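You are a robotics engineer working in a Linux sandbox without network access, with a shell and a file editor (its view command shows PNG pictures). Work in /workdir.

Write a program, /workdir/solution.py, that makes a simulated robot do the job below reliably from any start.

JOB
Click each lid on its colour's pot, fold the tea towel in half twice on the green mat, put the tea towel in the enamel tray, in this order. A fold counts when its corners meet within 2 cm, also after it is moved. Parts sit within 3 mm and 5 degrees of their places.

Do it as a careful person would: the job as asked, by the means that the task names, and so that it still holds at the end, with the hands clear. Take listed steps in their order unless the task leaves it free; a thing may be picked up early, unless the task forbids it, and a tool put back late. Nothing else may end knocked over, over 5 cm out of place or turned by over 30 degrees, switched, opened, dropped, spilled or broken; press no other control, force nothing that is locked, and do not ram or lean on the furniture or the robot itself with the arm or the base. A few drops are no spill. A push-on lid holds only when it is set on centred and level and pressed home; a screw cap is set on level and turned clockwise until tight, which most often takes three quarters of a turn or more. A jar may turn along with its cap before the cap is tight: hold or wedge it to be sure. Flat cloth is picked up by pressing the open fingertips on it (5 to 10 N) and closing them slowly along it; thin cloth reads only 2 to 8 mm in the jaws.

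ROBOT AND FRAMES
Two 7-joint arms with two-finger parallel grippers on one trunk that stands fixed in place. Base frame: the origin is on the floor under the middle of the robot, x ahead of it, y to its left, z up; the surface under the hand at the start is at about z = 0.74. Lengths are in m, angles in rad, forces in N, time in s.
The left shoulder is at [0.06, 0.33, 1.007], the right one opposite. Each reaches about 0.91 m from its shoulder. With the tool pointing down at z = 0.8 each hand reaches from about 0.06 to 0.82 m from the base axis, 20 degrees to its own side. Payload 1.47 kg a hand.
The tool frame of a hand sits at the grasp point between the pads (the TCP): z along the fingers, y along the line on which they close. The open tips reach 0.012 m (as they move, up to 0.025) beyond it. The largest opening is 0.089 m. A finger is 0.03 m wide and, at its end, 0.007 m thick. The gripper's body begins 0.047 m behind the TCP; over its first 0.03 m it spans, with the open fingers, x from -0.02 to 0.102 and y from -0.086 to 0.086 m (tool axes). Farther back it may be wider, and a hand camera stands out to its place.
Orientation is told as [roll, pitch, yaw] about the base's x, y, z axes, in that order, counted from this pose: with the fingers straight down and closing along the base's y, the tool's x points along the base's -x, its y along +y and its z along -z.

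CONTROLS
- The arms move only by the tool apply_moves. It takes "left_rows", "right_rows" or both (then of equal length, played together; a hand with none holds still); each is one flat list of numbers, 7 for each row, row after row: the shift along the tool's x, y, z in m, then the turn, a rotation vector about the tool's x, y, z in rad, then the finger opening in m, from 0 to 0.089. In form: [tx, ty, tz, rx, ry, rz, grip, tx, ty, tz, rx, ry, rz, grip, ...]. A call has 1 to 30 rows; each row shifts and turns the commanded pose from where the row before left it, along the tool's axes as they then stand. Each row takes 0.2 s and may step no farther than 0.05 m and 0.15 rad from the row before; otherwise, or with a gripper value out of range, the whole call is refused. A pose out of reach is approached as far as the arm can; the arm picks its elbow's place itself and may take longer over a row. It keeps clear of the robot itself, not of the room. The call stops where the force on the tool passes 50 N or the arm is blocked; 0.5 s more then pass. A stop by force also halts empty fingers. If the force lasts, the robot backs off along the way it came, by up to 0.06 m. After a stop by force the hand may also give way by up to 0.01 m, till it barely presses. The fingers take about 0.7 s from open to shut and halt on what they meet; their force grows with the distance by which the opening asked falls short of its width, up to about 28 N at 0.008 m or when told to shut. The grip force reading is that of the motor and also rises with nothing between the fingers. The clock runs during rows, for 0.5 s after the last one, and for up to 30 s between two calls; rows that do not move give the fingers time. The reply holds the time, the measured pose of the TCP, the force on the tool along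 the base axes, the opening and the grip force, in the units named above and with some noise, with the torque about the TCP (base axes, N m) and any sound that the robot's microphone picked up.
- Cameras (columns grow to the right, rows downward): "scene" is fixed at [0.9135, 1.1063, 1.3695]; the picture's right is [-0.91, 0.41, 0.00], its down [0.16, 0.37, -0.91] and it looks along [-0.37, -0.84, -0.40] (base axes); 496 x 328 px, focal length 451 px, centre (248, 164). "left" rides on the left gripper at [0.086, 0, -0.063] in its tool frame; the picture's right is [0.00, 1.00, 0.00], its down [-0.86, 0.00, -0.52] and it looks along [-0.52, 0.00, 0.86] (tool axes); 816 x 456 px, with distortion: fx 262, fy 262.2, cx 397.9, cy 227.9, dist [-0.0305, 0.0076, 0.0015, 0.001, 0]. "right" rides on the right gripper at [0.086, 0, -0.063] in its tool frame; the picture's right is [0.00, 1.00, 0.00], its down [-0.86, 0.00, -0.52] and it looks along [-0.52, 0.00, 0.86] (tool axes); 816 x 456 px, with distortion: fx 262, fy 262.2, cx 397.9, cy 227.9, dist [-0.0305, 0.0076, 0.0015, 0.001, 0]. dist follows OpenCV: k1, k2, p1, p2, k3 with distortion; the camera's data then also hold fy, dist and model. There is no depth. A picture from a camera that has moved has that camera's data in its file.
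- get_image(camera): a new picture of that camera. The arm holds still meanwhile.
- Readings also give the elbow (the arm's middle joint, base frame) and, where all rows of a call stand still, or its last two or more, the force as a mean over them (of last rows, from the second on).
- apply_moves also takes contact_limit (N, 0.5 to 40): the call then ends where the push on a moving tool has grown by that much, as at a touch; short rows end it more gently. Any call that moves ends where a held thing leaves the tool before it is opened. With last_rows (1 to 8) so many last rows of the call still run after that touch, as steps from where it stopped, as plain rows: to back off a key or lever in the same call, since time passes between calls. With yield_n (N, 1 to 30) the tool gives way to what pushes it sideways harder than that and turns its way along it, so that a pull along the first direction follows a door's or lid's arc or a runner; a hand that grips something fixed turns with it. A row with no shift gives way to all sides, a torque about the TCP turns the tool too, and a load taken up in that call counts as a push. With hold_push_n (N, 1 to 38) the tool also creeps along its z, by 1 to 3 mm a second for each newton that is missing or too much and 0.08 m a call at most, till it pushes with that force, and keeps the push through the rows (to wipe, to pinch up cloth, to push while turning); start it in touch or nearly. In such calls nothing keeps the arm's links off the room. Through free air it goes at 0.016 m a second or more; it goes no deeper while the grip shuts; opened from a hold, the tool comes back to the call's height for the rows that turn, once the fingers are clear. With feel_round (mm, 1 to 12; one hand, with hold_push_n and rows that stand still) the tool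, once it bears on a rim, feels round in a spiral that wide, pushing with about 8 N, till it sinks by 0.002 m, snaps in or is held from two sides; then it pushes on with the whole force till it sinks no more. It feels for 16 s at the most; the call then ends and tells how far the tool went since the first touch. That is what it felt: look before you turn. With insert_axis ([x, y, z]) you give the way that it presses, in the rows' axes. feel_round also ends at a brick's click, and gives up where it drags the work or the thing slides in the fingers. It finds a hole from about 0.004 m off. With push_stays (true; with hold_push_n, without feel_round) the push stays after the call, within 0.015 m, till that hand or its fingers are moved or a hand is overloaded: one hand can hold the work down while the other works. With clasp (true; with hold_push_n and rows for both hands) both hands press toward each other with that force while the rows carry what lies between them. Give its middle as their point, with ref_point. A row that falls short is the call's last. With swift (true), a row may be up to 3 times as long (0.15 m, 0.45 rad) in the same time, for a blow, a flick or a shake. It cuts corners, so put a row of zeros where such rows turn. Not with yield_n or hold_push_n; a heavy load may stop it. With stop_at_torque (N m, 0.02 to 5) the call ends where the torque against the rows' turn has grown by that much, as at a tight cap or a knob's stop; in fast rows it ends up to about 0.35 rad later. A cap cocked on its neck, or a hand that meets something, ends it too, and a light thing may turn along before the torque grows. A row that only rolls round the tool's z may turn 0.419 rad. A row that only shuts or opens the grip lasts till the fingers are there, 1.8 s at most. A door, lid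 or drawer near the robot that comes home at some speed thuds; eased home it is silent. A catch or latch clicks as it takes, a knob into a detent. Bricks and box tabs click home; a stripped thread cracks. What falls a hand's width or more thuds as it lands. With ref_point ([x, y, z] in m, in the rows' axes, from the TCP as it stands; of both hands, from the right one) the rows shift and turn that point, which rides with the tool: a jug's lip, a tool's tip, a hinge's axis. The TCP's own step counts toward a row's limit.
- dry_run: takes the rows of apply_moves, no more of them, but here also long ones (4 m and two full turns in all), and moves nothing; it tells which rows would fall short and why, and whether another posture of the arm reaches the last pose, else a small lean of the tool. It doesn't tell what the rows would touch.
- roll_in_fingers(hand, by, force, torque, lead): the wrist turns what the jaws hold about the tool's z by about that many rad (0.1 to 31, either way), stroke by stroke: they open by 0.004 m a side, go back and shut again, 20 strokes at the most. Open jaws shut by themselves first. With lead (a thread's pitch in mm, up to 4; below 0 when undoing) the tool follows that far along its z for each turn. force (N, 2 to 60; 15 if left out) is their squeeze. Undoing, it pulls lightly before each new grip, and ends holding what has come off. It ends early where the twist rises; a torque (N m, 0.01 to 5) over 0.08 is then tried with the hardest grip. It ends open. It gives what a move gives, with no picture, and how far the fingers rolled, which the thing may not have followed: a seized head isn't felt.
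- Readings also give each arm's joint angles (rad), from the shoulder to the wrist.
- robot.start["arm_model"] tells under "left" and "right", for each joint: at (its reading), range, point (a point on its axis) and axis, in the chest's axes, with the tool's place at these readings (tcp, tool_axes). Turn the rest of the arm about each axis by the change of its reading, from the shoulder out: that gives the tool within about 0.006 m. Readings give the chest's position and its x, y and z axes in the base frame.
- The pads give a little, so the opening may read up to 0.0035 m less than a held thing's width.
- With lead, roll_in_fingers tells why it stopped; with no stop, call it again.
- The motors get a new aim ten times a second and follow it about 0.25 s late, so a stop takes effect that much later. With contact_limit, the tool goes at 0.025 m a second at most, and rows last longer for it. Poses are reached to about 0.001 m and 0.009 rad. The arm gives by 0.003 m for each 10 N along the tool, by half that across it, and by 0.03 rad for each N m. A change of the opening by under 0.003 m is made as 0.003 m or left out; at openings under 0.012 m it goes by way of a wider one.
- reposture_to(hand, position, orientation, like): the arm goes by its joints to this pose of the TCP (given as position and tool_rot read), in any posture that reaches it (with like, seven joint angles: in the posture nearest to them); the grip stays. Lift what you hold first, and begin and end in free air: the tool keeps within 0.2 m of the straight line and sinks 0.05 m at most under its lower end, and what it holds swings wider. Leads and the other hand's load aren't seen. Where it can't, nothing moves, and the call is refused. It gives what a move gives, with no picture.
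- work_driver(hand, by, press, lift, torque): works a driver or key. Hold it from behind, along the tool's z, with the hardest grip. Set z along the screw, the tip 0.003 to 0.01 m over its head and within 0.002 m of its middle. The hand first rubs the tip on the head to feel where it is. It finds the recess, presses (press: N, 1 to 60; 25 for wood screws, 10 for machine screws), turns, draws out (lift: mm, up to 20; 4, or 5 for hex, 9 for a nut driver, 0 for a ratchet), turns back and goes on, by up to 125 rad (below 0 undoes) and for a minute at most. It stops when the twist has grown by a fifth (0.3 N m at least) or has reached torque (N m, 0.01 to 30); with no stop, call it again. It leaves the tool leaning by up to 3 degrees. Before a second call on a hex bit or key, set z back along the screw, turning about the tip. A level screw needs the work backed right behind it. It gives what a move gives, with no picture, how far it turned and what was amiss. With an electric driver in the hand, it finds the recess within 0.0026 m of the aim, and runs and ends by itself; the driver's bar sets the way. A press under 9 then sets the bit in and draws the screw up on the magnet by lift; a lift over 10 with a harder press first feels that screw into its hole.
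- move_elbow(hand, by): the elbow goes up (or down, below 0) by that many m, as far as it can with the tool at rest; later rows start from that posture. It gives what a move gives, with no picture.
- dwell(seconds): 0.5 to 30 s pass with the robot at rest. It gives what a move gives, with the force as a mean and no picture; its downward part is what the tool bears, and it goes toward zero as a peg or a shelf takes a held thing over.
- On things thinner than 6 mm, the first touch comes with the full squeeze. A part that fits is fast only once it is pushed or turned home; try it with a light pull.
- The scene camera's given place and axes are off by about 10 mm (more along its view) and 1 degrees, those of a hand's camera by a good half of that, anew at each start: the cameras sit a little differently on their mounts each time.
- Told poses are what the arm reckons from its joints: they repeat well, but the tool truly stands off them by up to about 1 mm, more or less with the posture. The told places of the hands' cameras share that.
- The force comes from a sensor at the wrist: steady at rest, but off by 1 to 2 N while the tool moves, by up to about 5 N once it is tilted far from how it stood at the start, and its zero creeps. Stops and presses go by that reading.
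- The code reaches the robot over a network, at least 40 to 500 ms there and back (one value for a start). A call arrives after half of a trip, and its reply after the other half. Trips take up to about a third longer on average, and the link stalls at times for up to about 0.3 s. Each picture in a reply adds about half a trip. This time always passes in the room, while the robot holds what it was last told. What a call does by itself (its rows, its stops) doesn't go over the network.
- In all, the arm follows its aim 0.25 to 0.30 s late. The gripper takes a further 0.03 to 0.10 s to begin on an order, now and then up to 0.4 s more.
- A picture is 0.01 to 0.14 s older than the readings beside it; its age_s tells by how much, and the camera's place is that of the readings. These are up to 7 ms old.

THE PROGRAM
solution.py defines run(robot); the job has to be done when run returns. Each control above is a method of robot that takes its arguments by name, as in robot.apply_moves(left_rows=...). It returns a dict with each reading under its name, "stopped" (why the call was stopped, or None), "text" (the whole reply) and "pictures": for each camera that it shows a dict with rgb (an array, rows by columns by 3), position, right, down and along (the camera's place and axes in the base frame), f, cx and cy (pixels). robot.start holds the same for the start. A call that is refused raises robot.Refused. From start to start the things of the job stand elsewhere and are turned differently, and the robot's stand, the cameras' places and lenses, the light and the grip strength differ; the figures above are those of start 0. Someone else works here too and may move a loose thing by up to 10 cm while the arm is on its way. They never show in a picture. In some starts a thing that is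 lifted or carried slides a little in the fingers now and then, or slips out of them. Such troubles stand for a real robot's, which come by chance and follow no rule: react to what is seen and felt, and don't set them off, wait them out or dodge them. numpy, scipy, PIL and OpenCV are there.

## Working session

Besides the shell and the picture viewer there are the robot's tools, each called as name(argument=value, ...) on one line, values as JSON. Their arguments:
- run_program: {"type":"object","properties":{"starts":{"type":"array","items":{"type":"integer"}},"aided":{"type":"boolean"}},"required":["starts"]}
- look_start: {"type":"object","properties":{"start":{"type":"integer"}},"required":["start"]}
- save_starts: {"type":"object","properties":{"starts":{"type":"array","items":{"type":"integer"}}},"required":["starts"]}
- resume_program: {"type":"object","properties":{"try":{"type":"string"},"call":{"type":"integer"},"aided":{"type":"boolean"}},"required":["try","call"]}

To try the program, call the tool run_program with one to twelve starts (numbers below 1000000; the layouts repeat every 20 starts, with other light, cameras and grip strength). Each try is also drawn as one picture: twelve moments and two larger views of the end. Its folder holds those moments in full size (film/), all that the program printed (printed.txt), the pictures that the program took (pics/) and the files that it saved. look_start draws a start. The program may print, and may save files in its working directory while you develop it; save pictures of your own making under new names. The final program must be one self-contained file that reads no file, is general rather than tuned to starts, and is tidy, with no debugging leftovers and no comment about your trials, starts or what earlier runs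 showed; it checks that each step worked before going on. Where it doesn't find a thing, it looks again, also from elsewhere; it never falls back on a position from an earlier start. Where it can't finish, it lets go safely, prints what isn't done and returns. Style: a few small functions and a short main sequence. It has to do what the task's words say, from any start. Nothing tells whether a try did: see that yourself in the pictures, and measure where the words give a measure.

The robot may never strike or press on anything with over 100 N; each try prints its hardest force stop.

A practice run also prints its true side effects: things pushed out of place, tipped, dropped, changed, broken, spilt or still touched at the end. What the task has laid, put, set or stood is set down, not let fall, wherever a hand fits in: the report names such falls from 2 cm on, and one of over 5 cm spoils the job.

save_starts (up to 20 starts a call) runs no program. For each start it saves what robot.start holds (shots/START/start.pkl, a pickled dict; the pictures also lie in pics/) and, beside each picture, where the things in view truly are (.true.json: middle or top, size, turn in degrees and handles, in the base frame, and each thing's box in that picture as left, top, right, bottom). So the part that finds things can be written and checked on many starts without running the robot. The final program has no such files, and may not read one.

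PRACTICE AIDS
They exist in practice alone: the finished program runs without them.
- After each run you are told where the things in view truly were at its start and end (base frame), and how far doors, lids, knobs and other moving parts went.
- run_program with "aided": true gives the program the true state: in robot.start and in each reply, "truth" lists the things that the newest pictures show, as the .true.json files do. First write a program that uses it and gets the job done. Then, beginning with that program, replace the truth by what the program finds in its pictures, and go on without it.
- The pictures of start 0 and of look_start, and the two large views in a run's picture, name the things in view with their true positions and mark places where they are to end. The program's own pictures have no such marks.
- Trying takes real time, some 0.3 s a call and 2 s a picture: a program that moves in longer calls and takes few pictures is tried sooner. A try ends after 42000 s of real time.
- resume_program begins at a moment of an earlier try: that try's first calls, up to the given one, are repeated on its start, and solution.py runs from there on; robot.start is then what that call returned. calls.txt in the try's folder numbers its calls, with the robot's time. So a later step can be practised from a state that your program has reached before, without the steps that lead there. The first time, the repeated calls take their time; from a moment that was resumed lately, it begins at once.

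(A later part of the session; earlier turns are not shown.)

```bash
cd /workdir; cat src/2_sight.py src/4_towel_sight.py
```

```text
# ---------------------------------------------------------------- cameras

MAT_TINT = np.array([-0.44, -0.17])     # log(red / green), log(blue / green) under white light


class View:
    """A hand camera's picture with its geometry; mount is the camera's error (shift, turn)."""

    def __init__(self, picture, mount):
        self.rgb = picture['rgb']
        self.lens = np.array([[picture['f'], 0, picture['cx']], [0, picture['fy'], picture['cy']], [0, 0, 1.0]])
        self.dist = np.array(picture['dist'], float)
        self.told_axes = Rot.from_matrix(np.array([picture[k] for k in ('right', 'down', 'along')]).T).as_matrix()
        self.told_place = np.array(picture['position'], float)
        self.correct(mount)
        smooth = cv2.GaussianBlur(self.rgb.astype(np.float32), (0, 0), 0.8)
        self.light = smooth[..., 1]
        self.tint = np.log((smooth[..., ::2] + 4) / (smooth[..., 1:2] + 4))
        red, blue = self.tint[..., 0], self.tint[..., 1]
        self.mat = biggest(closed((red < -0.2) & (blue < 0.15) & (blue - red > 0.12) & (self.light > 25), 1))
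        if self.mat.sum() > 2000:
            self.tint -= np.median(self.tint[self.mat], 0) - MAT_TINT

    def correct(self, mount):
        self.place = self.told_place + self.told_axes @ mount[:3]
        self.axes = self.told_axes @ Rot.from_rotvec(mount[3:]).as_matrix()

    def pixel(self, points):
        local = (np.asarray(points, float) - self.place) @ self.axes
        x, y = np.moveaxis(np.clip(local[..., :2] / np.maximum(local[..., 2:], 1e-6), -2.2, 2.2), -1, 0)
        k1, k2, p1, p2, k3 = self.dist
        r2 = x * x + y * y
        radial = 1 + r2 * (k1 + r2 * (k2 + r2 * k3))
        u = x * radial + 2 * p1 * x * y + p2 * (r2 + 2 * x * x)
        v = y * radial + p1 * (r2 + 2 * y * y) + 2 * p2 * x * y
        return np.stack([u, v], -1) * np.diag(self.lens)[:2] + self.lens[:2, 2]

    def rays(self, pixels):
        flat = cv2.undistortPoints(np.asarray(pixels, float).reshape(-1, 1, 2), self.lens, self.dist)[:, 0]
        return np.c_[flat, np.ones(len(flat))]

    def ground(self, rays, z):
        way = rays @ self.axes.T
        return self.place[:2] + way[:, :2] * (z - self.place[2]) / np.minimum(way[:, 2:], -1e-3)

    def read(self, image, xy, z):
        """The values of an image (of this picture's shape) at points of a level plane."""
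        pixels = self.pixel(np.concatenate([xy, np.full_like(xy[..., :1], z)], -1))
        return sample(image, pixels)


def sample(image, pixels):
    spots = np.asarray(pixels, np.float32).reshape(len(pixels), -1, 2)
    values = cv2.remap(image.astype(np.float32), spots, None, cv2.INTER_LINEAR)
    return values.reshape(pixels.shape[:-1] + image.shape[2:])


def grid(low, high, cell):
    return np.stack(np.meshgrid(*[np.arange(a, b, cell) for a, b in zip(low, high)], indexing='ij'), -1)


def morphed(mask, how, radius):
    ball = cv2.getStructuringElement(cv2.MORPH_ELLIPSE, (2 * radius + 1,) * 2)
    return cv2.morphologyEx(mask.astype(np.uint8), how, ball) > 0


def closed(mask, radius):
    return morphed(mask, cv2.MORPH_CLOSE, radius)


def opened(mask, radius):
    return morphed(mask, cv2.MORPH_OPEN, radius)


def biggest(mask):
    count, labels, stats, _ = cv2.connectedComponentsWithStats(mask.astype(np.uint8), connectivity=4)
    return labels == 1 + np.argmax(stats[1:, 4]) if count > 1 else mask


def border(mask):
    """The (column, row) points round a mask's one patch."""
    found = cv2.findContours(mask.astype(np.uint8), cv2.RETR_EXTERNAL, cv2.CHAIN_APPROX_NONE)[0]
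    return max(found, key=len)[:, 0].astype(float) if found else np.zeros((0, 2))


def softened(misfit):
    """Residuals for a least-squares fit that outliers hardly pull."""
    return np.sign(misfit) * np.sqrt(np.log1p(misfit ** 2))


def mat_edge(view):
    """Rays to the points where the mat meets wood."""
    points = border(view.mat)
    if len(points) < 50:
        return np.zeros((0, 3))
    normal = unit(np.roll(points, -4, 0) - np.roll(points, 4, 0))[:, ::-1] * [-1, 1]
    steps = np.arange(-4, 5.01, 0.5)
    colours = sample(view.rgb, points[:, None] + steps[:, None] * normal[:, None])
    redness = colours[..., 0] - colours[..., 1]
    inner, outer = redness[:, :3].mean(1), redness[:, -3:].mean(1)
    share = np.clip((redness - inner[:, None]) / np.maximum(outer - inner, 1)[:, None], 0, 1)
    edge = points + (steps[-1] + 0.25 - 0.5 * share.sum(1))[:, None] * normal
    red, green, blue = (colours[:, -3:].mean(1) + 4).T
    half = np.array(view.mat.shape[::-1]) / 2
    good = (red > 1.12 * green) & (green > 1.15 * blue) & (outer - inner > 25) & (abs(points - half) < half - 7).all(1)
    return view.rays(edge[good][::2]) if good.any() else np.zeros((0, 3))


def calibrate(rig, views):
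    """Fits the mat's place and the cameras' mounts to the mat's edges in [(hand, view), ...]."""
    edges = [mat_edge(view) for _, view in views]
    cells = grid((0, -1), (1.3, 0.7), 0.004)
    green = biggest(opened(np.max([view.read(view.mat, cells, TABLE) > 0.5 for _, view in views], 0), 3))
    if green.sum() < 5000:
        raise Unfinished('the green mat is not in sight')
    middle, _, turn = cv2.minAreaRect(cells[green].astype(np.float32))
    x = np.r_[np.zeros(12), middle, (np.radians(turn) + PI / 4) % (PI / 2) - PI / 4, 0, 0]
    spread = np.tile([0.005] * 3 + [0.01] * 3, 2)

    def cost(x, scale):
        misfit = []
        for (hand, view), rays in zip(views, edges):
            k = HANDS.index(hand)
            view.correct(x[6 * k:6 * k + 6])
            points = view.ground(rays, TABLE)
            off = (abs((points - x[12:14]) @ np.c_[towards(x[14]), across(towards(x[14]))]) - MAT_HALF).max(1)
            distance = np.hypot(norm(points - view.place[:2], axis=1), view.place[2] - TABLE)
            misfit.append(off * 0.4 / distance - x[15 + k])
        return np.r_[0.5 * softened(np.concatenate(misfit) / scale), x[:12] / spread, x[15:] / 0.0003]

    for scale in (0.01, 0.003, 0.001, 0.0005):
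        x = least_squares(cost, x, x_scale=0.003, max_nfev=15, args=(scale,)).x
    rig.mount, rig.mat = {'left': x[:6], 'right': x[6:12]}, x[12:14]
    for hand, view in views:
        view.correct(rig.mount[hand])


# ---------------------------------------------------------------- seeing the towel

LONG, SHORT = 0.433, 0.313      # the towel's edges
STRIPES = 0.038                 # how far its pairs of stripes run from the short edges
CELL = 0.002
Tip = namedtuple('Tip', 'index place inward sharp clean long_edge')


def towel_outline(view, middle, half, z, mat):
    """The towel's outline within a box, anticlockwise and evenly spaced; empty if it isn't there."""
    cells = grid(middle - half, middle + half, CELL)
    red, blue = view.tint[..., 0], view.tint[..., 1]
    yellow = opened((blue < -0.22) & (red > -0.12) & (red < -0.41 * blue) & (view.light > 20), 1)
    yellow = view.read(yellow, cells, z) > 0.5
    not_mat = view.read((red > -0.15) & (view.light > 12), cells, z) > 0.5
    on_mat = (abs(cells - mat) < MAT_HALF - 0.008).all(-1) & (cells[..., 1] < mat[1] + 0.28)
    body = biggest(closed(yellow, 6))
    nearby = morphed(body, cv2.MORPH_DILATE, 20)
    mask = biggest(opened(closed(not_mat & np.where(on_mat, nearby, body) | body & yellow, 1), 1))
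    if mask.sum() * CELL ** 2 < 0.005:
        return np.zeros((0, 2))
    points = cells[0, 0] + border(mask)[:, ::-1] * CELL
    points = (points + np.roll(points, 1, 0) + np.roll(points, -1, 0)) / 3
    run = np.cumsum(norm(points - np.roll(points, 1, 0), axis=1))
    points = np.stack([np.interp(np.arange(0, run[-1], CELL), run, p, period=run[-1]) for p in points.T], 1)
    return points if cv2.contourArea(points.astype(np.float32), True) > 0 else points[::-1]


def area(outline):
    return cv2.contourArea(outline.astype(np.float32))


def fit_line(points):
    """Middle, direction (first to last) and scatter of points along a line."""
    middle = points.mean(0)
    _, sizes, axes = np.linalg.svd(points - middle, full_matrices=False)
    return middle, axes[0] * np.sign(axes[0] @ (points[-1] - points[0])), sizes[1] / np.sqrt(len(points))


def striped(view, corner, short_edge, long_edge):
    """0 to 1: how clearly the stripes run beside this edge of a corner."""
    spots = grid((0.006, -0.03), (0.04, 0.031), CELL) + [0, STRIPES]
    redness = np.median(view.read(view.tint[..., 0], corner + spots @ [short_edge, long_edge], TABLE + 0.004), 0)
    return np.clip((redness[10:21].mean() - max(redness[:7].mean(), redness[-6:].mean())) / 0.08, 0, 1)


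def tips(outline, view):
    """The points that jut out; 'clean' rates each as a true corner that lies flat."""
    def opening(span):
        ahead, behind = unit(np.roll(outline, -span, 0) - outline), unit(np.roll(outline, span, 0) - outline)
        return (heading(behind.T) - heading(ahead.T)) % (2 * PI), unit(ahead + behind)

    jut, inward = 0.7 * opening(10)[0] + 0.3 * opening(25)[0], opening(15)[1]
    found = []
    for i in np.flatnonzero((jut < 2.55) & (jut == np.min([np.roll(jut, k) for k in range(-14, 15)], 0))):
        (p, a, scatter_a), (q, b, scatter_b) = [
            fit_line(np.take(outline, i + way * np.arange(4, 22), 0, mode='wrap')) for way in (1, -1)]
        square, long_edge, corner = bell(a @ b, 0.35), a, outline[i]
        if square > 0.1:
            corner = p + a * np.linalg.solve(np.c_[a, -b], q - p)[0]
            square *= bell(max(scatter_a, scatter_b), 0.0025) * bell(norm(corner - outline[i]), 0.015)
            marks = striped(view, corner, a, b), striped(view, corner, b, a)
            square, long_edge = square * abs(marks[0] - marks[1]), b if marks[0] > marks[1] else a
        found.append(Tip(i, outline[i], inward[i], np.clip(2.55 - jut[i], 0, 1), square, long_edge))
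    return found


def lies_beyond(outline, pair):
    """Whether the towel lies on the far side of the line between two tips."""
    return (outline.mean(0) - pair['left'].place) @ across(pair['right'].place - pair['left'].place) > 0


def best_pair(outline, found):
    """The tips for the two hands: the ends of a long edge if possible, else far-flung ones."""
    def rating(pair):
        left, right = pair['left'], pair['right']
        span, way = norm(right.place - left.place), unit(right.place - left.place)
        overreach = sum(max(norm(from_shoulder(hand, pinch_point(pair[hand]))) - 0.71, 0) for hand in HANDS)
        if span < 0.33 or overreach > 0.04 or way[1] > -0.3:
            return 0
        between = np.roll(outline, -left.index, 0)[:(right.index - left.index) % len(outline)]
        straight = bell(np.percentile(abs((between - left.place) @ across(way)), 80), 0.02)
        pointing = left.clean * bell(norm(left.long_edge - way), 0.3) + right.clean * bell(norm(right.long_edge + way), 0.3)
        edge = (3 if lies_beyond(outline, pair) else 1.5) * pointing + 2 * straight
        return edge * bell(span - 0.42, 0.09) + 0.2 * (left.sharp + right.sharp) + 8 * (min(span, 0.5) - 0.38) - 20 * overreach

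    pair = max(({'left': left, 'right': right} for left in found for right in found), key=rating, default=None)
    return pair if pair and rating(pair) > 0.3 else None


def pinch_point(tip, inset=0.024):
    return tip.place + inset * tip.inward


Sheet = namedtuple('Sheet', 'middle along length widths near far')


def as_sheet(outline):
    """The outline taken as a rectangle: 'along' is its long axis (leftward), and 'widths' and 'near'
    give its width and its near edge's points at even steps from the right end to the left."""
    _, (a, b), turn = cv2.minAreaRect(outline.astype(np.float32))
    along = towards(np.radians(turn) + (PI / 2 if b > a else 0))
    along *= np.sign(along[1] or 1)
    away = -across(along)
    s, t = outline @ along, outline @ away
    ends = np.percentile(s, [4, 96])
    stations = np.linspace(ends[0] + 0.025, ends[1] - 0.025, 21)
    near, far = np.array([[f(t[abs(s - k) < 0.003]) for k in stations] for f in (np.min, np.max)])
    middle = ends.mean() * along + np.median(near + far) / 2 * away
    edges = [np.outer(stations, along) + np.outer(edge, away) for edge in (near, far)]
    return Sheet(middle, along, ends[1] - ends[0], far - near, *edges)


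def exit_point(outline, start, way):
    """Where the line from start along way leaves the outline."""
    close = abs((outline - start) @ across(way)) < 0.012
    reach = (outline[close] - start) @ way
    return start + way * np.median(reach[reach > reach.max() - 0.01])


def sheet_corners(outline):
    """The corners of a spread towel as {(hand, edge): (tip, inward, shortfall)}; edge is -1 near, 1 far.
    The shortfall is how far the tip stays inside the rectangle that the towel's edges mark."""
    def misfit(x):
        local = (outline - x[:2]) @ np.c_[across(towards(x[2])), towards(x[2])]
        return softened((abs(local) - [SHORT / 2, LONG / 2]).max(1) / 0.002)

    sheet = as_sheet(outline)
    x = least_squares(misfit, np.r_[sheet.middle, heading(sheet.along)], x_scale=0.003).x
    found = {}
    for hand in HANDS:
        for edge in (-1, 1):
            sideways, forward = SIDE[hand] * towards(x[2]), -edge * across(towards(x[2]))
            outward = unit(sideways + forward)
            beyond = (outline - x[:2] - sideways * LONG / 2 - forward * SHORT / 2) @ outward
            found[hand, edge] = outline[beyond > beyond.max() - 0.002].mean(0), -outward, -beyond.max()
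    return found
```

```bash
cd /workdir; cat src/6_towel.py
```

```text
# ---------------------------------------------------------------- handling the towel

def near_line(rig):
    """The x on which the towel's near edge is laid."""
    return max(rig.mat[0] - MAT_HALF[0] + 0.02, 0.37)


def look_at_mat(rig):
    """Lifts both hands clear; gives the towel's outline and the view."""
    aims = {'left': at('left', rig.mat + [-0.1, 0.5], 1.02, PI),
            'right': camera_over([max(rig.mat[0] - 0.05, 0.46), rig.mat[1]], 0.5, -PI)}
    rig.go({hand: [rig.nudged(hand, z=max(0, 0.9 - rig.pose(hand)[2])), aims[hand]] for hand in HANDS},
           grip=OPEN, swift=True)
    view = rig.view('right')
    return towel_outline(view, rig.mat, MAT_HALF + 0.1, TABLE + 0.003, rig.mat), view


def squeeze(rig, hands, opening, force):
    """Presses the open fingertips on the cloth and closes them slowly."""
    gaps = [opening, *np.arange(opening, 0.0135, -0.005), 0, 0, 0, 0]
    rig.grip.update(dict.fromkeys(hands, 0))
    rows = [[0.0002 * (-1) ** k, 0, 0, 0, 0, 0, gap] for k, gap in enumerate(gaps)]
    rig.play(dict.fromkeys(hands, rows), hold_push_n=force)


def widen(rig, outward, opening, force=6):
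    """Presses the fingertips on the cloth and parts them: one stays, one strokes it {hand: outward}."""
    rows = {}
    for hand, way in outward.items():
        pose = rig.pose(hand)
        gaps = np.r_[[rig.grip[hand]] * 3, np.linspace(max(rig.grip[hand] + 0.005, 0.014), opening, 10), opening]
        path = np.c_[np.outer(gaps / 2, way), -0.0115 * (gaps / 0.085) ** 3] @ tool_axes(pose[3], pose[4:])
        path[1::2, 0] += 0.0002
        rows[hand] = np.c_[np.diff(path, axis=0), np.zeros((len(gaps) - 1, 3)), gaps[1:]]
    rig.grip.update(dict.fromkeys(outward, opening))
    rig.play(rows, hold_push_n=force)
    rig.go({hand: [rig.pose(hand) + [0, 0, 0.04, 0, 0, 0]] for hand in outward})


def come_down(rig, poses, opening):
    rig.go({hand: [at(hand, pose, pose[2] + 0.06, pose[3])] for hand, pose in poses.items()}, grip=opening, swift=True)
    rig.go({hand: [pose] for hand, pose in poses.items()}, step=0.03)


def pinch(rig, spots, opening=0.045, force=7):
    """Pinches up the cloth at {hand: (xy, yaw)}; tells whether every hand got some."""
    come_down(rig, {hand: touching(hand, xy, TABLE + 0.03, yaw) for hand, (xy, yaw) in spots.items()}, opening)
    squeeze(rig, spots, opening, force)
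    return rig.holds(*spots)


def smooth(rig, corners):
    """Pulls the creases out of corners {hand: (tip, inward, _)}, then strokes their tips flat."""
    outward = {hand: -inward for hand, (_, inward, _) in corners.items()}
    for inset, opening, tilt in ((0.028, 0.045, 0), (0.04, 0.014, 0.035)):
        poses = {}
        for hand, (tip, inward, _) in corners.items():
            yaw = yaw_closing_along(hand, heading(inward), tip)
            poses[hand] = touching(hand, tip + inset * inward, TABLE + 0.029, yaw, -0.035 * inward)
            poses[hand][4:] -= tilt * inward
        come_down(rig, poses, opening)
        widen(rig, outward, 0.085)


def pinch_tips(rig, found, turn):
    """Pinches {hand: tip}, a little deeper after a miss; the wrists keep room for a later turn."""
    for inset in (0.024, 0.033):
        pinch(rig, {hand: (pinch_point(tip, inset), yaw_closing_along(hand, heading(tip.inward), tip.place, turn))
                    for hand, tip in found.items() if not rig.holds(hand)})
        if rig.holds(*found):
            return True
    return False


def pinch_middle(rig, xy, yaw):
    """Pinches up both layers of the doubled towel; any other hold is spread out again."""
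    pinch(rig, {'right': (xy, yaw)}, 0.082, 10)
    rig.go({'right': [at('right', xy, TABLE + 0.07, yaw)]})
    if 0.0027 < rig.gap('right') < 0.0095:
        return True
    rig.go({'right': [touching('right', xy, TABLE + 0.031, yaw)]})
    widen(rig, {'right': np.zeros(2)}, 0.085)
    return False


def let_go(rig, hands, onward=(0, 0)):
    rig.fingers(hands, [0.015, 0.028])
    rig.go({hand: [rig.nudged(hand, *onward, 0.03)] for hand in hands}, step=0.015)


def put_down(rig):
    """Lowers whatever cloth is still held on to the mat and opens the hands."""
    for hand in HANDS:
        pose = rig.pose(hand)
        if rig.holds(hand) and pose[2] > TABLE + 0.06:
            spot = [near_line(rig) + 0.1, rig.mat[1] + 0.12 * SIDE[hand]]
            rig.go({hand: [at(hand, spot, pose[2], pose[3]), at(hand, spot, TABLE + 0.045, pose[3])]})
    shut = [hand for hand in HANDS if rig.grip[hand] == 0]
    if shut:
        let_go(rig, shut)


def drag_out(rig, tip):
    """Lifts the towel by one tip, so that it falls open, and trails it along the mat."""
    turn = (PI / 2 - heading(tip.inward) + PI / 2) % PI - PI / 2
    if pinch_tips(rig, {'right': tip}, turn):
        x, y, yaw = near_line(rig) + 0.1, rig.mat[1], rig.pose('right')[3]
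        lift = [rig.nudged('right', z=0.02), at('right', (tip.place + rig.mat) / 2, 1.05, yaw),
                at('right', (x + 0.04, y + 0.23), 1.31, yaw + turn)]
        path = ((x + 0.04, y + 0.23), 1.27), ((x, y - 0.24), 0.8), ((x, y - 0.27), 0.775)
        if rig.go({'right': lift}):
            rig.go({'right': [at('right', spot, z, yaw + turn) for spot, z in path]})
    put_down(rig)


def lay_out(rig, depth, slack, way):
    """Lifts what both hands hold, draws it taut and lays it on the mat, moving along x that way (1 or -1)."""
    left, right = rig.pose('left'), rig.pose('right')
    span, turn = norm(left[:2] - right[:2]) - 0.012, PI / 2 - heading(left - right)
    yaw = {'left': left[3] + turn, 'right': right[3] + turn}

    def poses(*path):
        return {hand: [at(hand, (x, rig.mat[1] + 0.02 + SIDE[hand] * span / 2), z, yaw[hand]) for x, z in path]
                for hand in HANDS}

    near, closer = near_line(rig), 0.006 * unit(left - right)[:2]
    ways = poses((near + 0.05, TABLE + depth + 0.09))
    for hand in HANDS:
        ways[hand][:0] = [rig.nudged(hand, *(-SIDE[hand] * closer), height) for height in (0.015, 0.08)]
    if not rig.go(ways) or not rig.holds(*HANDS):
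        return False
    rig.go({'right': [rig.nudged('right', y=-0.09)]}, step=0.005, contact_limit=2)
    span = rig.pose('left')[1] - rig.pose('right')[1] - slack
    if span > 0.43 and depth > SHORT / 2:
        depth -= 0.04
    farthest = 0.06 + np.sqrt(0.85 ** 2 - (rig.mat[1] - 0.11) ** 2)
    start, end = (near - 0.11, near + depth) if way > 0 else (min(near + depth + 0.135, farthest), near + 0.025)
    top = TABLE + depth + 0.035
    path = (start, top + 0.04), (start + 0.01 * way, top), (end - 0.04 * way, TABLE + 0.055), (end, TABLE + 0.034)
    if not rig.holds(*HANDS) or not rig.go(poses(*path)) or not rig.holds(*HANDS):
        return False
    if way > 0:
        let_go(rig, HANDS, (0.025, 0))
    else:
        widen(rig, {hand: across(towards(yaw[hand])) * np.sign(np.sin(yaw[hand])) for hand in HANDS}, 0.055)
    rig.free_edge = -way
    return True


def trail(rig, hand, path):
    """Moves what the hand holds through [(xy, height, yaw), ...]; tells whether it is still held."""
    return rig.go({hand: [at(hand, xy, TABLE + height, yaw) for xy, height, yaw in path]}) and rig.holds(hand)


def free_edge(rig, sheet):
    return sheet.near if rig.free_edge < 0 else sheet.far


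def lies_flat(rig, outline):
    sheet = as_sheet(outline)
    return (abs(sheet.length - LONG) < 0.015 and sheet.along[1] > 0.9 and sheet.widths.min() > SHORT - 0.035
            and fit_line(free_edge(rig, sheet))[2] < 0.005)


def smoothed(rig, outline):
    """Smooths the corners of the spread towel; gives its outline once they all lie square, else None."""
    due = sheet_corners(outline)
    for _ in range(3):
        for edge in (-1, 1):
            corners = {hand: due[hand, edge] for hand in HANDS if (hand, edge) in due}
            if corners:
                smooth(rig, corners)
        outline, _ = look_at_mat(rig)
        if not len(outline) or not lies_flat(rig, outline):
            return None
        due = {key: corner for key, corner in sheet_corners(outline).items() if corner[2] > 0.009}
        if not due:
            return outline
    return None


def spread(rig, tangled):
    """Spreads the towel on the mat and gives its outline; a tangled one is first shaken out."""
    pair, turn_over = None, False
    for _ in range(12):
        outline, view = look_at_mat(rig)
        if not len(outline):
            continue
        if lies_flat(rig, outline) and not turn_over:
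            outline, turn_over = smoothed(rig, outline), True
            if outline is not None:
                return outline
            continue
        found = tips(outline, view)
        pair = None if tangled or pair and area(outline) < 0.05 else best_pair(outline, found)
        if pair:
            neat = area(outline) > 0.095 and lies_beyond(outline, pair) and not turn_over
            if pinch_tips(rig, pair, PI / 2 - heading(pair['left'].place - pair['right'].place)):
                lay_out(rig, SHORT - 0.03, 0.01, -1 if neat else 1)
            put_down(rig)
        else:
            drag_out(rig, max(found, key=lambda tip: tip.clean + 2 * norm(tip.place - outline.mean(0))
                              - 20 * max(norm(from_shoulder('right', pinch_point(tip))) - 0.71, 0)))
        tangled = turn_over = False
    raise Unfinished('the towel could not be spread out')


def fold_first(rig, outline):
    """Lifts the towel by the ends of its long middle line and lays it down doubled."""
    sheet = as_sheet(outline)
    middle = free_edge(rig, sheet) + rig.free_edge * across(sheet.along) * SHORT / 2
    turn = PI / 2 - heading(sheet.along)
    spots = {}
    for hand, end in zip(HANDS, (middle[-3:], middle[:3])):
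        outward = SIDE[hand] * sheet.along
        xy = exit_point(outline, end.mean(0), outward) - 0.022 * outward
        spots[hand] = xy, yaw_closing_along(hand, heading(across(outward)), xy, turn)
    done = pinch(rig, spots) and lay_out(rig, SHORT / 2 - 0.01, 0.005, 1)
    put_down(rig)
    return done


def middle_line(outline):
    """Both ends (right, left) of the line that runs along the middle of a folded towel."""
    sheet = as_sheet(outline)
    middle, along, _ = fit_line((sheet.near + sheet.far) / 2)
    return exit_point(outline, middle, -along), exit_point(outline, middle, along)


def fold_second(rig, outline, tray):
    """Lifts the doubled towel by its middle and lays it down doubled again, heading for the tray."""
    right, left = middle_line(outline)
    middle, turn = (right + left) / 2, PI / 2 - heading(left - right)
    yaw = yaw_closing_along('right', heading(left - right), middle, turn)
    if not pinch_middle(rig, middle, yaw):
        return None
    end = np.array([min(tray[0] - 0.01, 0.72), np.clip(0.04, rig.mat[1] + 0.2, rig.mat[1] + 0.28)])
    landing = (0.39, 0.25), (0.37, 0.232), (0.24, 0.185), (0.03, 0.055), (0, 0.034)
    path = [(middle, 0.1, yaw), (middle, 0.26, yaw)] + [(end - [0, back], height, yaw + turn) for back, height in landing]
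    if not trail(rig, 'right', path):
        put_down(rig)
        return None
    let_go(rig, ['right'])
    return end


def carry(rig, fold, tray):
    """Takes the folded towel by its fold and draws it into the tray."""
    come_down(rig, {'left': touching('left', fold, TABLE + 0.033, PI)}, 0.05)
    rig.fingers(['left'], [0.04, 0.03, 0.02, 0.013, 0, 0])
    if not rig.holds('left') and not pinch(rig, {'left': (fold - [0, 0.003], PI)}, 0.055, 10):
        return False
    steps = (-0.16, 0.1), (0.04, 0.1), (0.085, 0.065), (0.11, 0.047)
    if not trail(rig, 'left', [(fold + [0, 0.01], 0.06, PI)] + [(tray + [0, y], height, PI) for y, height in steps]):
        return False
    let_go(rig, ['left'])
    return True
```

```bash
cd /workdir; cat dev/wrap.py dev/m_towel.py dev/mk.sh dev/xmk.sh dev/x_base.py dev/x1.py dev/lg.sh dev/sum.sh dev/swap.py; sed -n '/def pinch_layers/,$p' dev/src_017/6_towel.py
```

```text
# ======== development wrapper
import pickle as _pickle, time as _time
_LOG = open('log.txt', 'w')
def log(*a): print(*a, file=_LOG, flush=True)
def _short(v):
    if isinstance(v, np.ndarray): return str(v.round(4).tolist()) if v.size < 13 else '<%s>' % (v.shape,)
    if isinstance(v, (float, np.floating)): return '%.4f' % v
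    if isinstance(v, dict): return '{' + ', '.join('%s: %s' % (k, _short(x)) for k, x in v.items()) + '}'
    if isinstance(v, (list, tuple)): return '(' + ', '.join(map(_short, v[:8])) + ')'
    if isinstance(v, (Rig, View)): return type(v).__name__
    return str(v)
def _towel(r):
    T = [x for x in r.get('truth') or [] if x['name'] == 'tea towel']
    if not T: return ''
    C = np.array(T[0]['own_corners'])
    return 'D%s Z%s' % ([int(1e3 * norm(C[i] - C[j])) for i, j in ((0, 3), (1, 2), (0, 1), (2, 3), (0, 2), (1, 3))], [int(round(1e3 * (z - 0.74))) for z in C[:, 2]])
class _Proxy:
    def __init__(s, robot): s._r = robot; s.start = robot.start; s.Refused = robot.Refused; s.n = 0; s.k = 0; s.rig = None
    def __getattr__(s, name):
        f = getattr(s._r, name)
        def call(**kw):
            t = _time.time(); r = f(**kw); s.k += 1
            if name == 'get_image':
                s.n += 1; _pickle.dump(r, open('shot%03d_%s.pkl' % (s.n, kw['camera']), 'wb'))
                T = [x for x in r.get('truth') or [] if x['name'] == 'tea towel']; extra = ''
                if T:
                    C = np.array(T[0]['own_corners'])
                    extra = '%s open %.2f d %s' % (C.tolist(), T[0]['lies_open'], [int(1e3 * norm(C[i] - C[j])) for i, j in ((0, 3), (1, 2), (0, 1), (2, 3), (0, 2), (1, 3))])
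                log('  #%d shot%03d_%s' % (s.k, s.n, kw['camera']), extra)
            else:
                hs = [h for h in HANDS if h + '_rows' in kw or kw.get('hand') == h]
                log('  #%d t=%.1f real %.0f' % (s.k, r['time_s'], _time.time() - t), *['%s %s %s F%s gap %.4f %s' % (h[0], r[h + '_position'], np.round(r[h + '_tool_rot'], 2).tolist(), r[h + '_wrist_force'], r[h + '_finger_gap'], r[h + '_gripper_force']) for h in hs],
                    {k: v for k, v in kw.items() if 'rows' not in k and k != 'swift'} or '', r['stopped'] or '', *[l for l in r['text'].split('\n') if 'heard' in l or 'short' in l or 'felt' in l or 'feel' in l], _towel(r))
            return r
        return call
def _trace(name):
    f = globals()[name]
    def g(*a, **kw):
        log('>', name, ', '.join(_short(x) for x in a if not isinstance(x, (Rig, View))))
        r = f(*a, **kw)
        log('<', name, _short(r))
        if name == 'calibrate': log('mat', np.r_[a[0].mount['left'], a[0].mount['right'], a[0].mat].round(4))
        return r
    globals()[name] = g
for _n in TRACE: _trace(_n)
_run = run
def run(robot):
    try: _run(_Proxy(robot))
    except Unfinished as e: log('UNFINISHED', e)
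    except Exception:
        import traceback; log(traceback.format_exc()); raise
def survey(rig):
    V = [(h, View(rig.robot.start['pictures'][h], np.zeros(6))) for h in HANDS]
    rig.go({'left': [at('left', (0.4, 0.33), 1.1, PI, np.array([0.2, 0]))], 'right': [at('right', (0.45, -0.22), 1.15, -PI, np.array([0.35, 0]))]}, swift=True)
    V += [(h, rig.view(h)) for h in HANDS]
    calibrate(rig, V)
    rack = rig.mat + [-0.18, 0.49]
    for l, r in ((at('left', rack + [0, -0.1], 0.95, PI / 2), camera_over(rig.mat + [-0.1, -0.05], 0.47, -PI / 2)),
                 (at('left', rack + [0, 0.08], 0.95, 1.5 * PI), camera_over(rig.mat + [-0.1, -0.1], 0.4, -1.5 * PI)),
                 (camera_over(rig.mat + [-0.03, 0.28], 0.45, PI), camera_over(rig.mat + [-0.05, -0.12], 0.45, -PI))):
        rig.go({'left': [l], 'right': [r]}, swift=True)
        V += [(h, rig.view(h)) for h in HANDS]
    calibrate(rig, V)
def run(robot):
    rig = Rig(robot)
    survey(rig)
    tangled = False
    for _ in range(1):
        outline = spread(rig, tangled); tangled = True; s = as_sheet(outline); log('FLAT', round(s.length, 4), s.widths.round(3).tolist())
        if not fold_first(rig, outline): continue
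        outline, view = look_at_mat(rig); s = as_sheet(outline)
        log('STRIP', round(s.length, 4), s.widths.round(3).tolist())
        if s.widths.max() > 0.21 or abs(s.length - LONG) > 0.04: continue
        if not fold_second(rig, outline): continue
        outline, view = look_at_mat(rig); s = as_sheet(outline)
        log('PACKET', round(s.length, 4), s.widths.round(3).tolist())
        if s.widths.max() > 0.22 or abs(s.length - LONG / 2) > 0.04: continue
        tray = rig.mat + [0.05, 0.49]
        carry(rig, outline, tray)
        rig.go({'left': [rig.nudged('left', z=0.1), camera_over(tray - [0.03, 0], 0.3, PI)]}, grip=OPEN, swift=True); rig.view('left')
        return
#!/bin/bash
# usage: mk.sh main.py "traced names"
cd /workdir; { cat src/[0-6]_*.py; cat $1; echo "TRACE = '$2'.split()"; cat dev/wrap.py; } > solution.py; python3 -m pyflakes solution.py 2>/dev/null; python3 -c "import ast;ast.parse(open('/workdir/solution.py').read())"
#!/bin/bash
cd /workdir; cat dev/x_base.py $1 > /tmp/x_main.py; dev/mk.sh /tmp/x_main.py "$2"
import re as _re, os as _os
def boot(robot, rundir):
    L = open('/workdir/runs/%s/log.txt' % rundir).read(); x = np.array(_re.findall(r'\nmat \[([^\]]*)\]', L)[-1].split(), float)
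    rig = Rig(robot); rig.mount = {'left': x[:6], 'right': x[6:12]}; rig.mat = x[12:14]
    for h in HANDS: rig.grip[h] = 0 if rig.gap(h) < 0.013 else rig.gap(h)
    return rig
def run(robot):
    rig = boot(robot, '017_start17')
    view = rig.view('right'); outline = towel_outline(view, rig.mat, MAT_HALF + 0.1, TABLE + 0.003, rig.mat)
    tray = rig.mat + [0.05, 0.49]
    fold = fold_second(rig, outline, tray)
    if fold is None: return
    rig.view('right')
    outline, view = look_at_mat(rig); s = as_sheet(outline); log('PACKET', round(s.length, 4), s.widths.round(3).tolist())
    carry(rig, fold, tray)
    rig.go({'left': [rig.nudged('left', z=0.1), camera_over(tray - [0.03, 0], 0.3, PI)]}, grip=OPEN, swift=True); rig.view('left')
#!/bin/bash
sed -E 's/ real [0-9]+//; s/stopped in row ([0-9]+) \([a-z ]+\): (.{30}).*D\[/STOP\1 \2 D[/; s/\[[-0-9.]+, [-0-9.]+, [-0-9.]+\] F/F/g' "$@" | cut -c1-230
#!/bin/bash
for d in "$@"; do echo "== $d"; sed -n '/^> spread/,$p' $d/log.txt | grep -E "hold_push|out of reach|left the tool|blocked|^> (drag|lay|fold|carry)|^< (pinch_l)|open [01]|^[A-Z]" | sed -E 's/\[\[.*\]\] //; s/ t=[0-9.]+ real [0-9]+//; s/\{.hold_push_n.: [0-9]+\}//; s/out of reach.*/OOR/; s/ \[[-0-9. ,]+\] \[[-0-9. ,]+\] F\[[-0-9. ,]+\] gap//g; s/> drag_out.*/> drag/; s/stopped in row.*/STOP/; s/_right//' | cut -c1-170 | tr '\n' '|' | sed -E 's/\|  #[0-9]+ shot/\n shot/g; s/\|  #[0-9]+//g'; echo; done
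import re
class Src:
    def __init__(s, p): s.p = '/workdir/src/' + p; s.t = open(s.p).read()
    def swap(s, name, new):
        a = s.t.index('def %s(' % name); m = re.search(r'\n\n\n', s.t[a:]); b = a + m.end() if m else len(s.t)
        s.t = s.t[:a] + (new.strip('\n') + '\n\n\n' if new else '') + s.t[b:]; return s.save()
    def sub(s, old, new):
        assert old in s.t, old
        s.t = s.t.replace(old, new); return s.save()
    def save(s): open(s.p, 'w').write(s.t); return s
def pinch_layers(rig, hand, xy, yaw, opening, least, most):
    """Pinches folded cloth, again if need be, till the jaws read as they do on all its layers."""
    pinch(rig, {hand: (xy, yaw)}, opening, 10)
    for _ in range(4):
        rig.go({hand: [rig.nudged(hand, z=0.009)]})
        if least < rig.gap(hand) < most:
            return True
        rig.fingers([hand], [0.029])
        squeeze(rig, [hand], 0.029, 10)
    return False


def let_go(rig, hands, onward=(0, 0)):
    rig.fingers(hands, [0.015, 0.028])
    rig.go({hand: [rig.nudged(hand, *onward, 0.03)] for hand in hands}, step=0.015)


def put_down(rig):
    """Lowers whatever cloth is still held on to the mat and opens the hands."""
    for hand in HANDS:
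        pose = rig.pose(hand)
        if rig.holds(hand) and pose[2] > TABLE + 0.06:
            spot = [near_line(rig) + 0.1, rig.mat[1] + 0.12 * SIDE[hand]]
            rig.go({hand: [at(hand, spot, pose[2], pose[3]), at(hand, spot, TABLE + 0.045, pose[3])]})
    shut = [hand for hand in HANDS if rig.grip[hand] == 0]
    if shut:
        let_go(rig, shut)


def drag_out(rig, tip):
    """Lifts the towel by one tip, so that it falls open, and trails it along the mat."""
    turn = (PI / 2 - heading(tip.inward) + PI / 2) % PI - PI / 2
    if pinch_tips(rig, {'right': tip}, turn):
        x, y, yaw = near_line(rig) + 0.1, rig.mat[1], rig.pose('right')[3]
        lift = [rig.nudged('right', z=0.02), at('right', (tip.place + rig.mat) / 2, 1.05, yaw),
                at('right', (x + 0.04, y + 0.23), 1.31, yaw + turn)]
        trail = ((x + 0.04, y + 0.23), 1.27), ((x, y - 0.24), 0.8), ((x, y - 0.27), 0.775)
        if rig.go({'right': lift}):
            rig.go({'right': [at('right', spot, z, yaw + turn) for spot, z in trail]})
    put_down(rig)


def lay_out(rig, depth, slack, way):
    """Lifts what both hands hold, draws it taut and lays it on the mat, moving along x that way (1 or -1)."""
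    left, right = rig.pose('left'), rig.pose('right')
    span, turn = norm(left[:2] - right[:2]) - 0.012, PI / 2 - heading(left - right)
    yaw = {'left': left[3] + turn, 'right': right[3] + turn}

    def poses(*path):
        return {hand: [at(hand, (x, rig.mat[1] + 0.02 + SIDE[hand] * span / 2), z, yaw[hand]) for x, z in path]
                for hand in HANDS}

    near, closer = near_line(rig), 0.006 * unit(left - right)[:2]
    ways = poses((near + 0.05, TABLE + depth + 0.09))
    for hand in HANDS:
        ways[hand][:0] = [rig.nudged(hand, *(-SIDE[hand] * closer), height) for height in (0.015, 0.08)]
    if not rig.go(ways) or not rig.holds(*HANDS):
        return False
    rig.go({'right': [rig.nudged('right', y=-0.09)]}, step=0.005, contact_limit=2)
    span = rig.pose('left')[1] - rig.pose('right')[1] - slack
    if span > 0.43 and depth > SHORT / 2:
        depth -= 0.04
    farthest = 0.06 + np.sqrt(0.85 ** 2 - (rig.mat[1] - 0.11) ** 2)
    start, end = (near - 0.11, near + depth) if way > 0 else (min(near + depth + 0.11, farthest), near)
    top = TABLE + depth + 0.035
    path = (start, top + 0.04), (start + 0.01 * way, top), (end - 0.04 * way, TABLE + 0.055), (end, TABLE + 0.034)
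    if not rig.holds(*HANDS) or not rig.go(poses(*path)) or not rig.holds(*HANDS):
        return False
    let_go(rig, HANDS, (0.025 * way, 0))
    rig.free_edge = -way
    return True


def lay_packet(rig, hand, end, floor, yaw, way=(0, 1)):
    """Lays the folded towel that hangs from the hand, trailing it along 'way' to 'end'."""
    steps = (0.27, 0.275), (0.27, 0.235), (0.23, 0.2), (0.03, 0.06), (0, 0.036)
    poses = [at(hand, end - back * np.array(way), floor + height, yaw) for back, height in steps]
    if not rig.go({hand: [rig.nudged(hand, z=0.08), at(hand, rig.pose(hand), TABLE + 0.28, yaw), poses[0]]}):
        return False
    if not rig.holds(hand) or not rig.go({hand: poses[1:]}) or not rig.holds(hand):
        return False
    let_go(rig, [hand], 0.02 * np.array(way))
    return True


def free_edge(rig, sheet):
    return sheet.near if rig.free_edge < 0 else sheet.far


def lies_flat(rig, outline):
    sheet = as_sheet(outline)
    return (abs(sheet.length - LONG) < 0.015 and sheet.along[1] > 0.9 and sheet.widths.min() > SHORT - 0.035
            and fit_line(free_edge(rig, sheet))[2] < 0.005)


def spread(rig, tangled):
    """Spreads the towel on the mat and gives its outline; a tangled one is first shaken out."""
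    pair = None
    for _ in range(10):
        outline, view = look_at_mat(rig)
        if not len(outline):
            continue
        if lies_flat(rig, outline):
            return outline
        found = tips(outline, view)
        pair = None if tangled or pair and area(outline) < 0.06 else best_pair(outline, found)
        if pair:
            neat = min(tip.clean for tip in pair.values()) > 0.15 and lies_beyond(outline, pair)
            if pinch_tips(rig, pair, PI / 2 - heading(pair['left'].place - pair['right'].place)):
                lay_out(rig, SHORT - 0.03, 0.01, -1 if neat else 1)
            put_down(rig)
        else:
            drag_out(rig, max(found, key=lambda tip: tip.clean + 2 * norm(tip.place - outline.mean(0))
                              - 20 * max(norm(from_shoulder('right', pinch_point(tip))) - 0.71, 0)))
        tangled = False
    raise Unfinished('the towel could not be spread out')


def fold_first(rig, outline):
    """Lifts the towel by the ends of its long middle line and lays it down doubled."""
    sheet = as_sheet(outline)
    middle = free_edge(rig, sheet) + rig.free_edge * across(sheet.along) * SHORT / 2
    turn = PI / 2 - heading(sheet.along)
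    spots = {}
    for hand, end in zip(HANDS, (middle[-3:], middle[:3])):
        outward = SIDE[hand] * sheet.along
        xy = exit_point(outline, end.mean(0), outward) - 0.022 * outward
        spots[hand] = xy, yaw_closing_along(hand, heading(across(outward)), xy, turn)
    done = pinch(rig, spots) and lay_out(rig, SHORT / 2 - 0.01, 0.005, 1)
    put_down(rig)
    return done


def middle_line(outline):
    """Both ends (right, left) of the line that runs along the middle of a folded towel."""
    sheet = as_sheet(outline)
    middle, along, _ = fit_line((sheet.near + sheet.far) / 2)
    return exit_point(outline, middle, -along), exit_point(outline, middle, along)


def fold_second(rig, outline):
    """Lifts the doubled towel by its middle and lays it down doubled again."""
    right, left = middle_line(outline)
    middle, turn = (right + left) / 2, PI / 2 - heading(left - right)
    yaw = yaw_closing_along('right', heading(left - right), middle, turn)
    done = (pinch_layers(rig, 'right', middle, yaw, 0.06, 0.0027, 0.0055)
            and lay_packet(rig, 'right', np.array([near_line(rig) + 0.08, rig.mat[1] + 0.18]), TABLE, yaw + turn))
    put_down(rig)
    return done


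def carry(rig, outline, tray):
    """Takes the folded towel by its fold and lays it in the tray."""
    right, left = middle_line(outline)
    spot, turn = left - 0.022 * unit(left - right), PI / 2 - heading(left - right)
    yaw = yaw_closing_along('left', heading(left - right), spot, turn)
    done = (pinch_layers(rig, 'left', spot, yaw, 0.055, 0.003, 0.009)
            and lay_packet(rig, 'left', tray + [0, 0.085], TABLE + 0.013, yaw + turn))
    put_down(rig)
    return done
```

```bash
cd /workdir; ls runs; cat runs/026_start17/log.txt | tail -60 | cut -c1-260; ls runs/026_start17 runs/026_start17/pics
```

```text
002_start0
003_start1
003_start12
003_start14
003_start17
003_start18
003_start4
003_start6
003_start9
004_start0
004_start14
004_start16
004_start3
004_start4
004_start5
005_start0
005_start13
005_start14
005_start17
006_start0
006_start1
006_start14
006_start17
006_start3
006_start9
007_start0
007_start1
007_start14
007_start17
007_start3
007_start9
008_start0
009_start0
010_start0
011_start0
012_start0
013_start0
014_start0
015_start0
016_start0
016_start1
016_start14
016_start17
016_start7
016_start9
017_start0
017_start1
017_start14
017_start17
017_start7
017_start9
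018_start17
019_start17
020_start17
021_start17
022_start17
023_start17
024_start17
025_start17
026_start17
  #1 shot001_right [[0.374, 0.021, 0.743], [0.376, -0.415, 0.741], [0.382, -0.421, 0.741], [0.379, 0.017, 0.741]] open 0.51 d [6, 8, 436, 438, 442, 432]
> fold_second <(599, 2)>, [0.4982, 0.2733]
  #2 t=178.8 real 14 r [0.4508, -0.1963, 0.8313] [0.0, 0.0, -3.14] F[0.2, 0.0, 0.1] gap 0.0820 0.0   D[6, 8, 436, 438, 442, 432] Z[3, 1, 1, 1]
  #3 t=180.4 real 4 r [0.45, -0.1967, 0.77] [0.0, -0.0, -3.14] F[-0.1, 0.1, -0.1] gap 0.0820 0.1   D[6, 8, 436, 438, 442, 432] Z[3, 1, 1, 1]
  #4 t=191.5 real 204 r [0.4523, -0.1956, 0.7668] [0.0, 0.0, -3.14] F[-0.8, -1.0, 9.5] gap 0.0065 5.1 {'hold_push_n': 10}  D[5, 10, 366, 373, 375, 364] Z[3, 2, 1, 1]
  #5 t=193.1 real 40 r [0.4492, -0.1974, 0.8061] [0.0, -0.0, -3.14] F[-0.1, 0.1, -0.2] gap 0.0032 28.3   D[5, 10, 350, 356, 359, 347] Z[3, 2, 1, 1]
  #6 t=198.2 real 104 r [0.4873, 0.0433, 0.7776] [-0.0, 0.0, -3.14] F[-0.2, -1.3, 4.9] gap 0.0032 28.1   D[13, 17, 18, 26, 22, 29] Z[1, 1, 1, 1]
  #7 t=201.1 real 52 r [0.4855, 0.0454, 0.7774] [-0.0, 0.0, -3.14] F[0.0, 0.1, 0.1] gap 0.0283 0.0   D[13, 17, 18, 26, 22, 29] Z[1, 1, 1, 1]
  #8 t=202.7 real 19 r [0.4871, 0.0407, 0.8045] [0.0, -0.0, -3.14] F[0.0, -0.2, 0.0] gap 0.0283 0.1   D[13, 17, 18, 26, 22, 29] Z[1, 1, 1, 1]
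< fold_second [0.4882, 0.04]
  #9 shot002_right [[0.415, -0.122, 0.741], [0.397, -0.123, 0.741], [0.401, -0.14, 0.741], [0.426, -0.13, 0.741]] open 0.27 d [13, 17, 18, 26, 22, 29]
  #10 t=205.4 real 11 l [0.3482, 0.2835, 1.0194] [0.0, -0.01, -3.14] F[0.2, 0.0, -0.1] gap 0.0888 0.0 r [0.3997, -0.2158, 1.1517] [-0.0, 0.36, 3.14] F[0.1, -0.4, -0.5] gap 0.0888 0.1   D[13, 17, 18, 26, 22, 29] Z[1, 1, 1, 1]
  #11 shot003_right [[0.415, -0.122, 0.741], [0.397, -0.123, 0.741], [0.401, -0.14, 0.741], [0.426, -0.13, 0.741]] open 0.27 d [13, 17, 18, 26, 22, 29]
PACKET 0.232 [0.16, 0.176, 0.176, 0.176, 0.174, 0.17, 0.169, 0.168, 0.168, 0.168, 0.166, 0.163, 0.16, 0.16, 0.159, 0.163, 0.158, 0.157, 0.157, 0.156, 0.154]
> carry [0.4882, 0.04], [0.4982, 0.2733]
  #12 t=207.7 real 9 l [0.4878, 0.0397, 0.8343] [-0.0, -0.0, 3.13] F[0.4, -0.1, 0.3] gap 0.0499 0.0   D[13, 17, 18, 26, 22, 29] Z[1, 1, 1, 1]
  #13 t=209.3 real 9 l [0.488, 0.0387, 0.7721] [0.0, 0.01, -3.14] F[-0.2, 0.1, -0.2] gap 0.0499 0.0   D[13, 17, 18, 26, 22, 29] Z[1, 1, 1, 1]
  #14 t=217.2 real 98 l [0.4883, 0.039, 0.7726] [0.0, 0.01, -3.14] F[0.3, -0.1, 0.1] gap 0.0000 22.4   D[13, 17, 18, 26, 22, 29] Z[1, 1, 1, 1]
  #15 t=218.9 real 8 l [0.4879, 0.0371, 0.8302] [0.0, 0.0, -3.14] F[0.2, 0.1, 0.1] gap 0.0552 0.0   D[13, 17, 18, 26, 22, 29] Z[1, 1, 1, 1]
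  #16 t=220.5 real 8 l [0.4882, 0.0371, 0.7696] [-0.0, -0.0, -3.14] F[0.1, -0.4, 0.4] gap 0.0552 0.1   D[13, 17, 18, 26, 22, 29] Z[1, 1, 1, 1]
  #17 t=224.7 real 84 l [0.4904, 0.036, 0.7681] [0.0, 0.01, -3.14] F[0.4, 0.2, 9.5] gap 0.0115 28.0 {'hold_push_n': 10}  D[13, 21, 15, 22, 17, 28] Z[1, 2, 1, 2]
  #18 t=227.8 real 63 l [0.4984, 0.3839, 0.7819] [-0.0, -0.01, 3.14] F[0.0, -0.3, 0.9] gap 0.0112 26.9   D[9, 72, 81, 22, 25, 86] Z[14, 19, 17, 15]
  #19 t=229.4 real 28 l [0.4971, 0.3848, 0.7822] [-0.0, -0.01, 3.14] F[-0.1, -0.2, 0.1] gap 0.0276 0.1   D[9, 71, 80, 22, 25, 85] Z[14, 19, 17, 15]
  #20 t=231.0 real 24 l [0.4975, 0.3842, 0.8119] [0.0, -0.0, 3.14] F[0.0, 0.0, 0.0] gap 0.0276 0.0   D[9, 71, 80, 22, 25, 85] Z[14, 19, 17, 15]
< carry True
  #21 t=232.8 real 8 l [0.4084, 0.2745, 0.9512] [0.0, 0.35, 3.14] F[0.3, 0.0, 0.0] gap 0.0888 0.1   D[9, 71, 80, 22, 25, 85] Z[14, 19, 17, 15]
  #22 shot004_left [[0.425, 0.148, 0.754], [0.428, 0.228, 0.759], [0.448, 0.159, 0.757], [0.433, 0.143, 0.755]] open 0.28 d [9, 71, 80, 22, 25, 85]
runs/026_start17:
calls.txt
film
film.png
log.txt
pics
printed.txt
shot001_right.pkl
shot002_right.pkl
shot003_right.pkl
shot004_left.pkl
solution.py

runs/026_start17/pics:
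098_right.json
098_right.png
108_right.json
108_right.png
110_right.json
110_right.png
123_left.json
123_left.png
```

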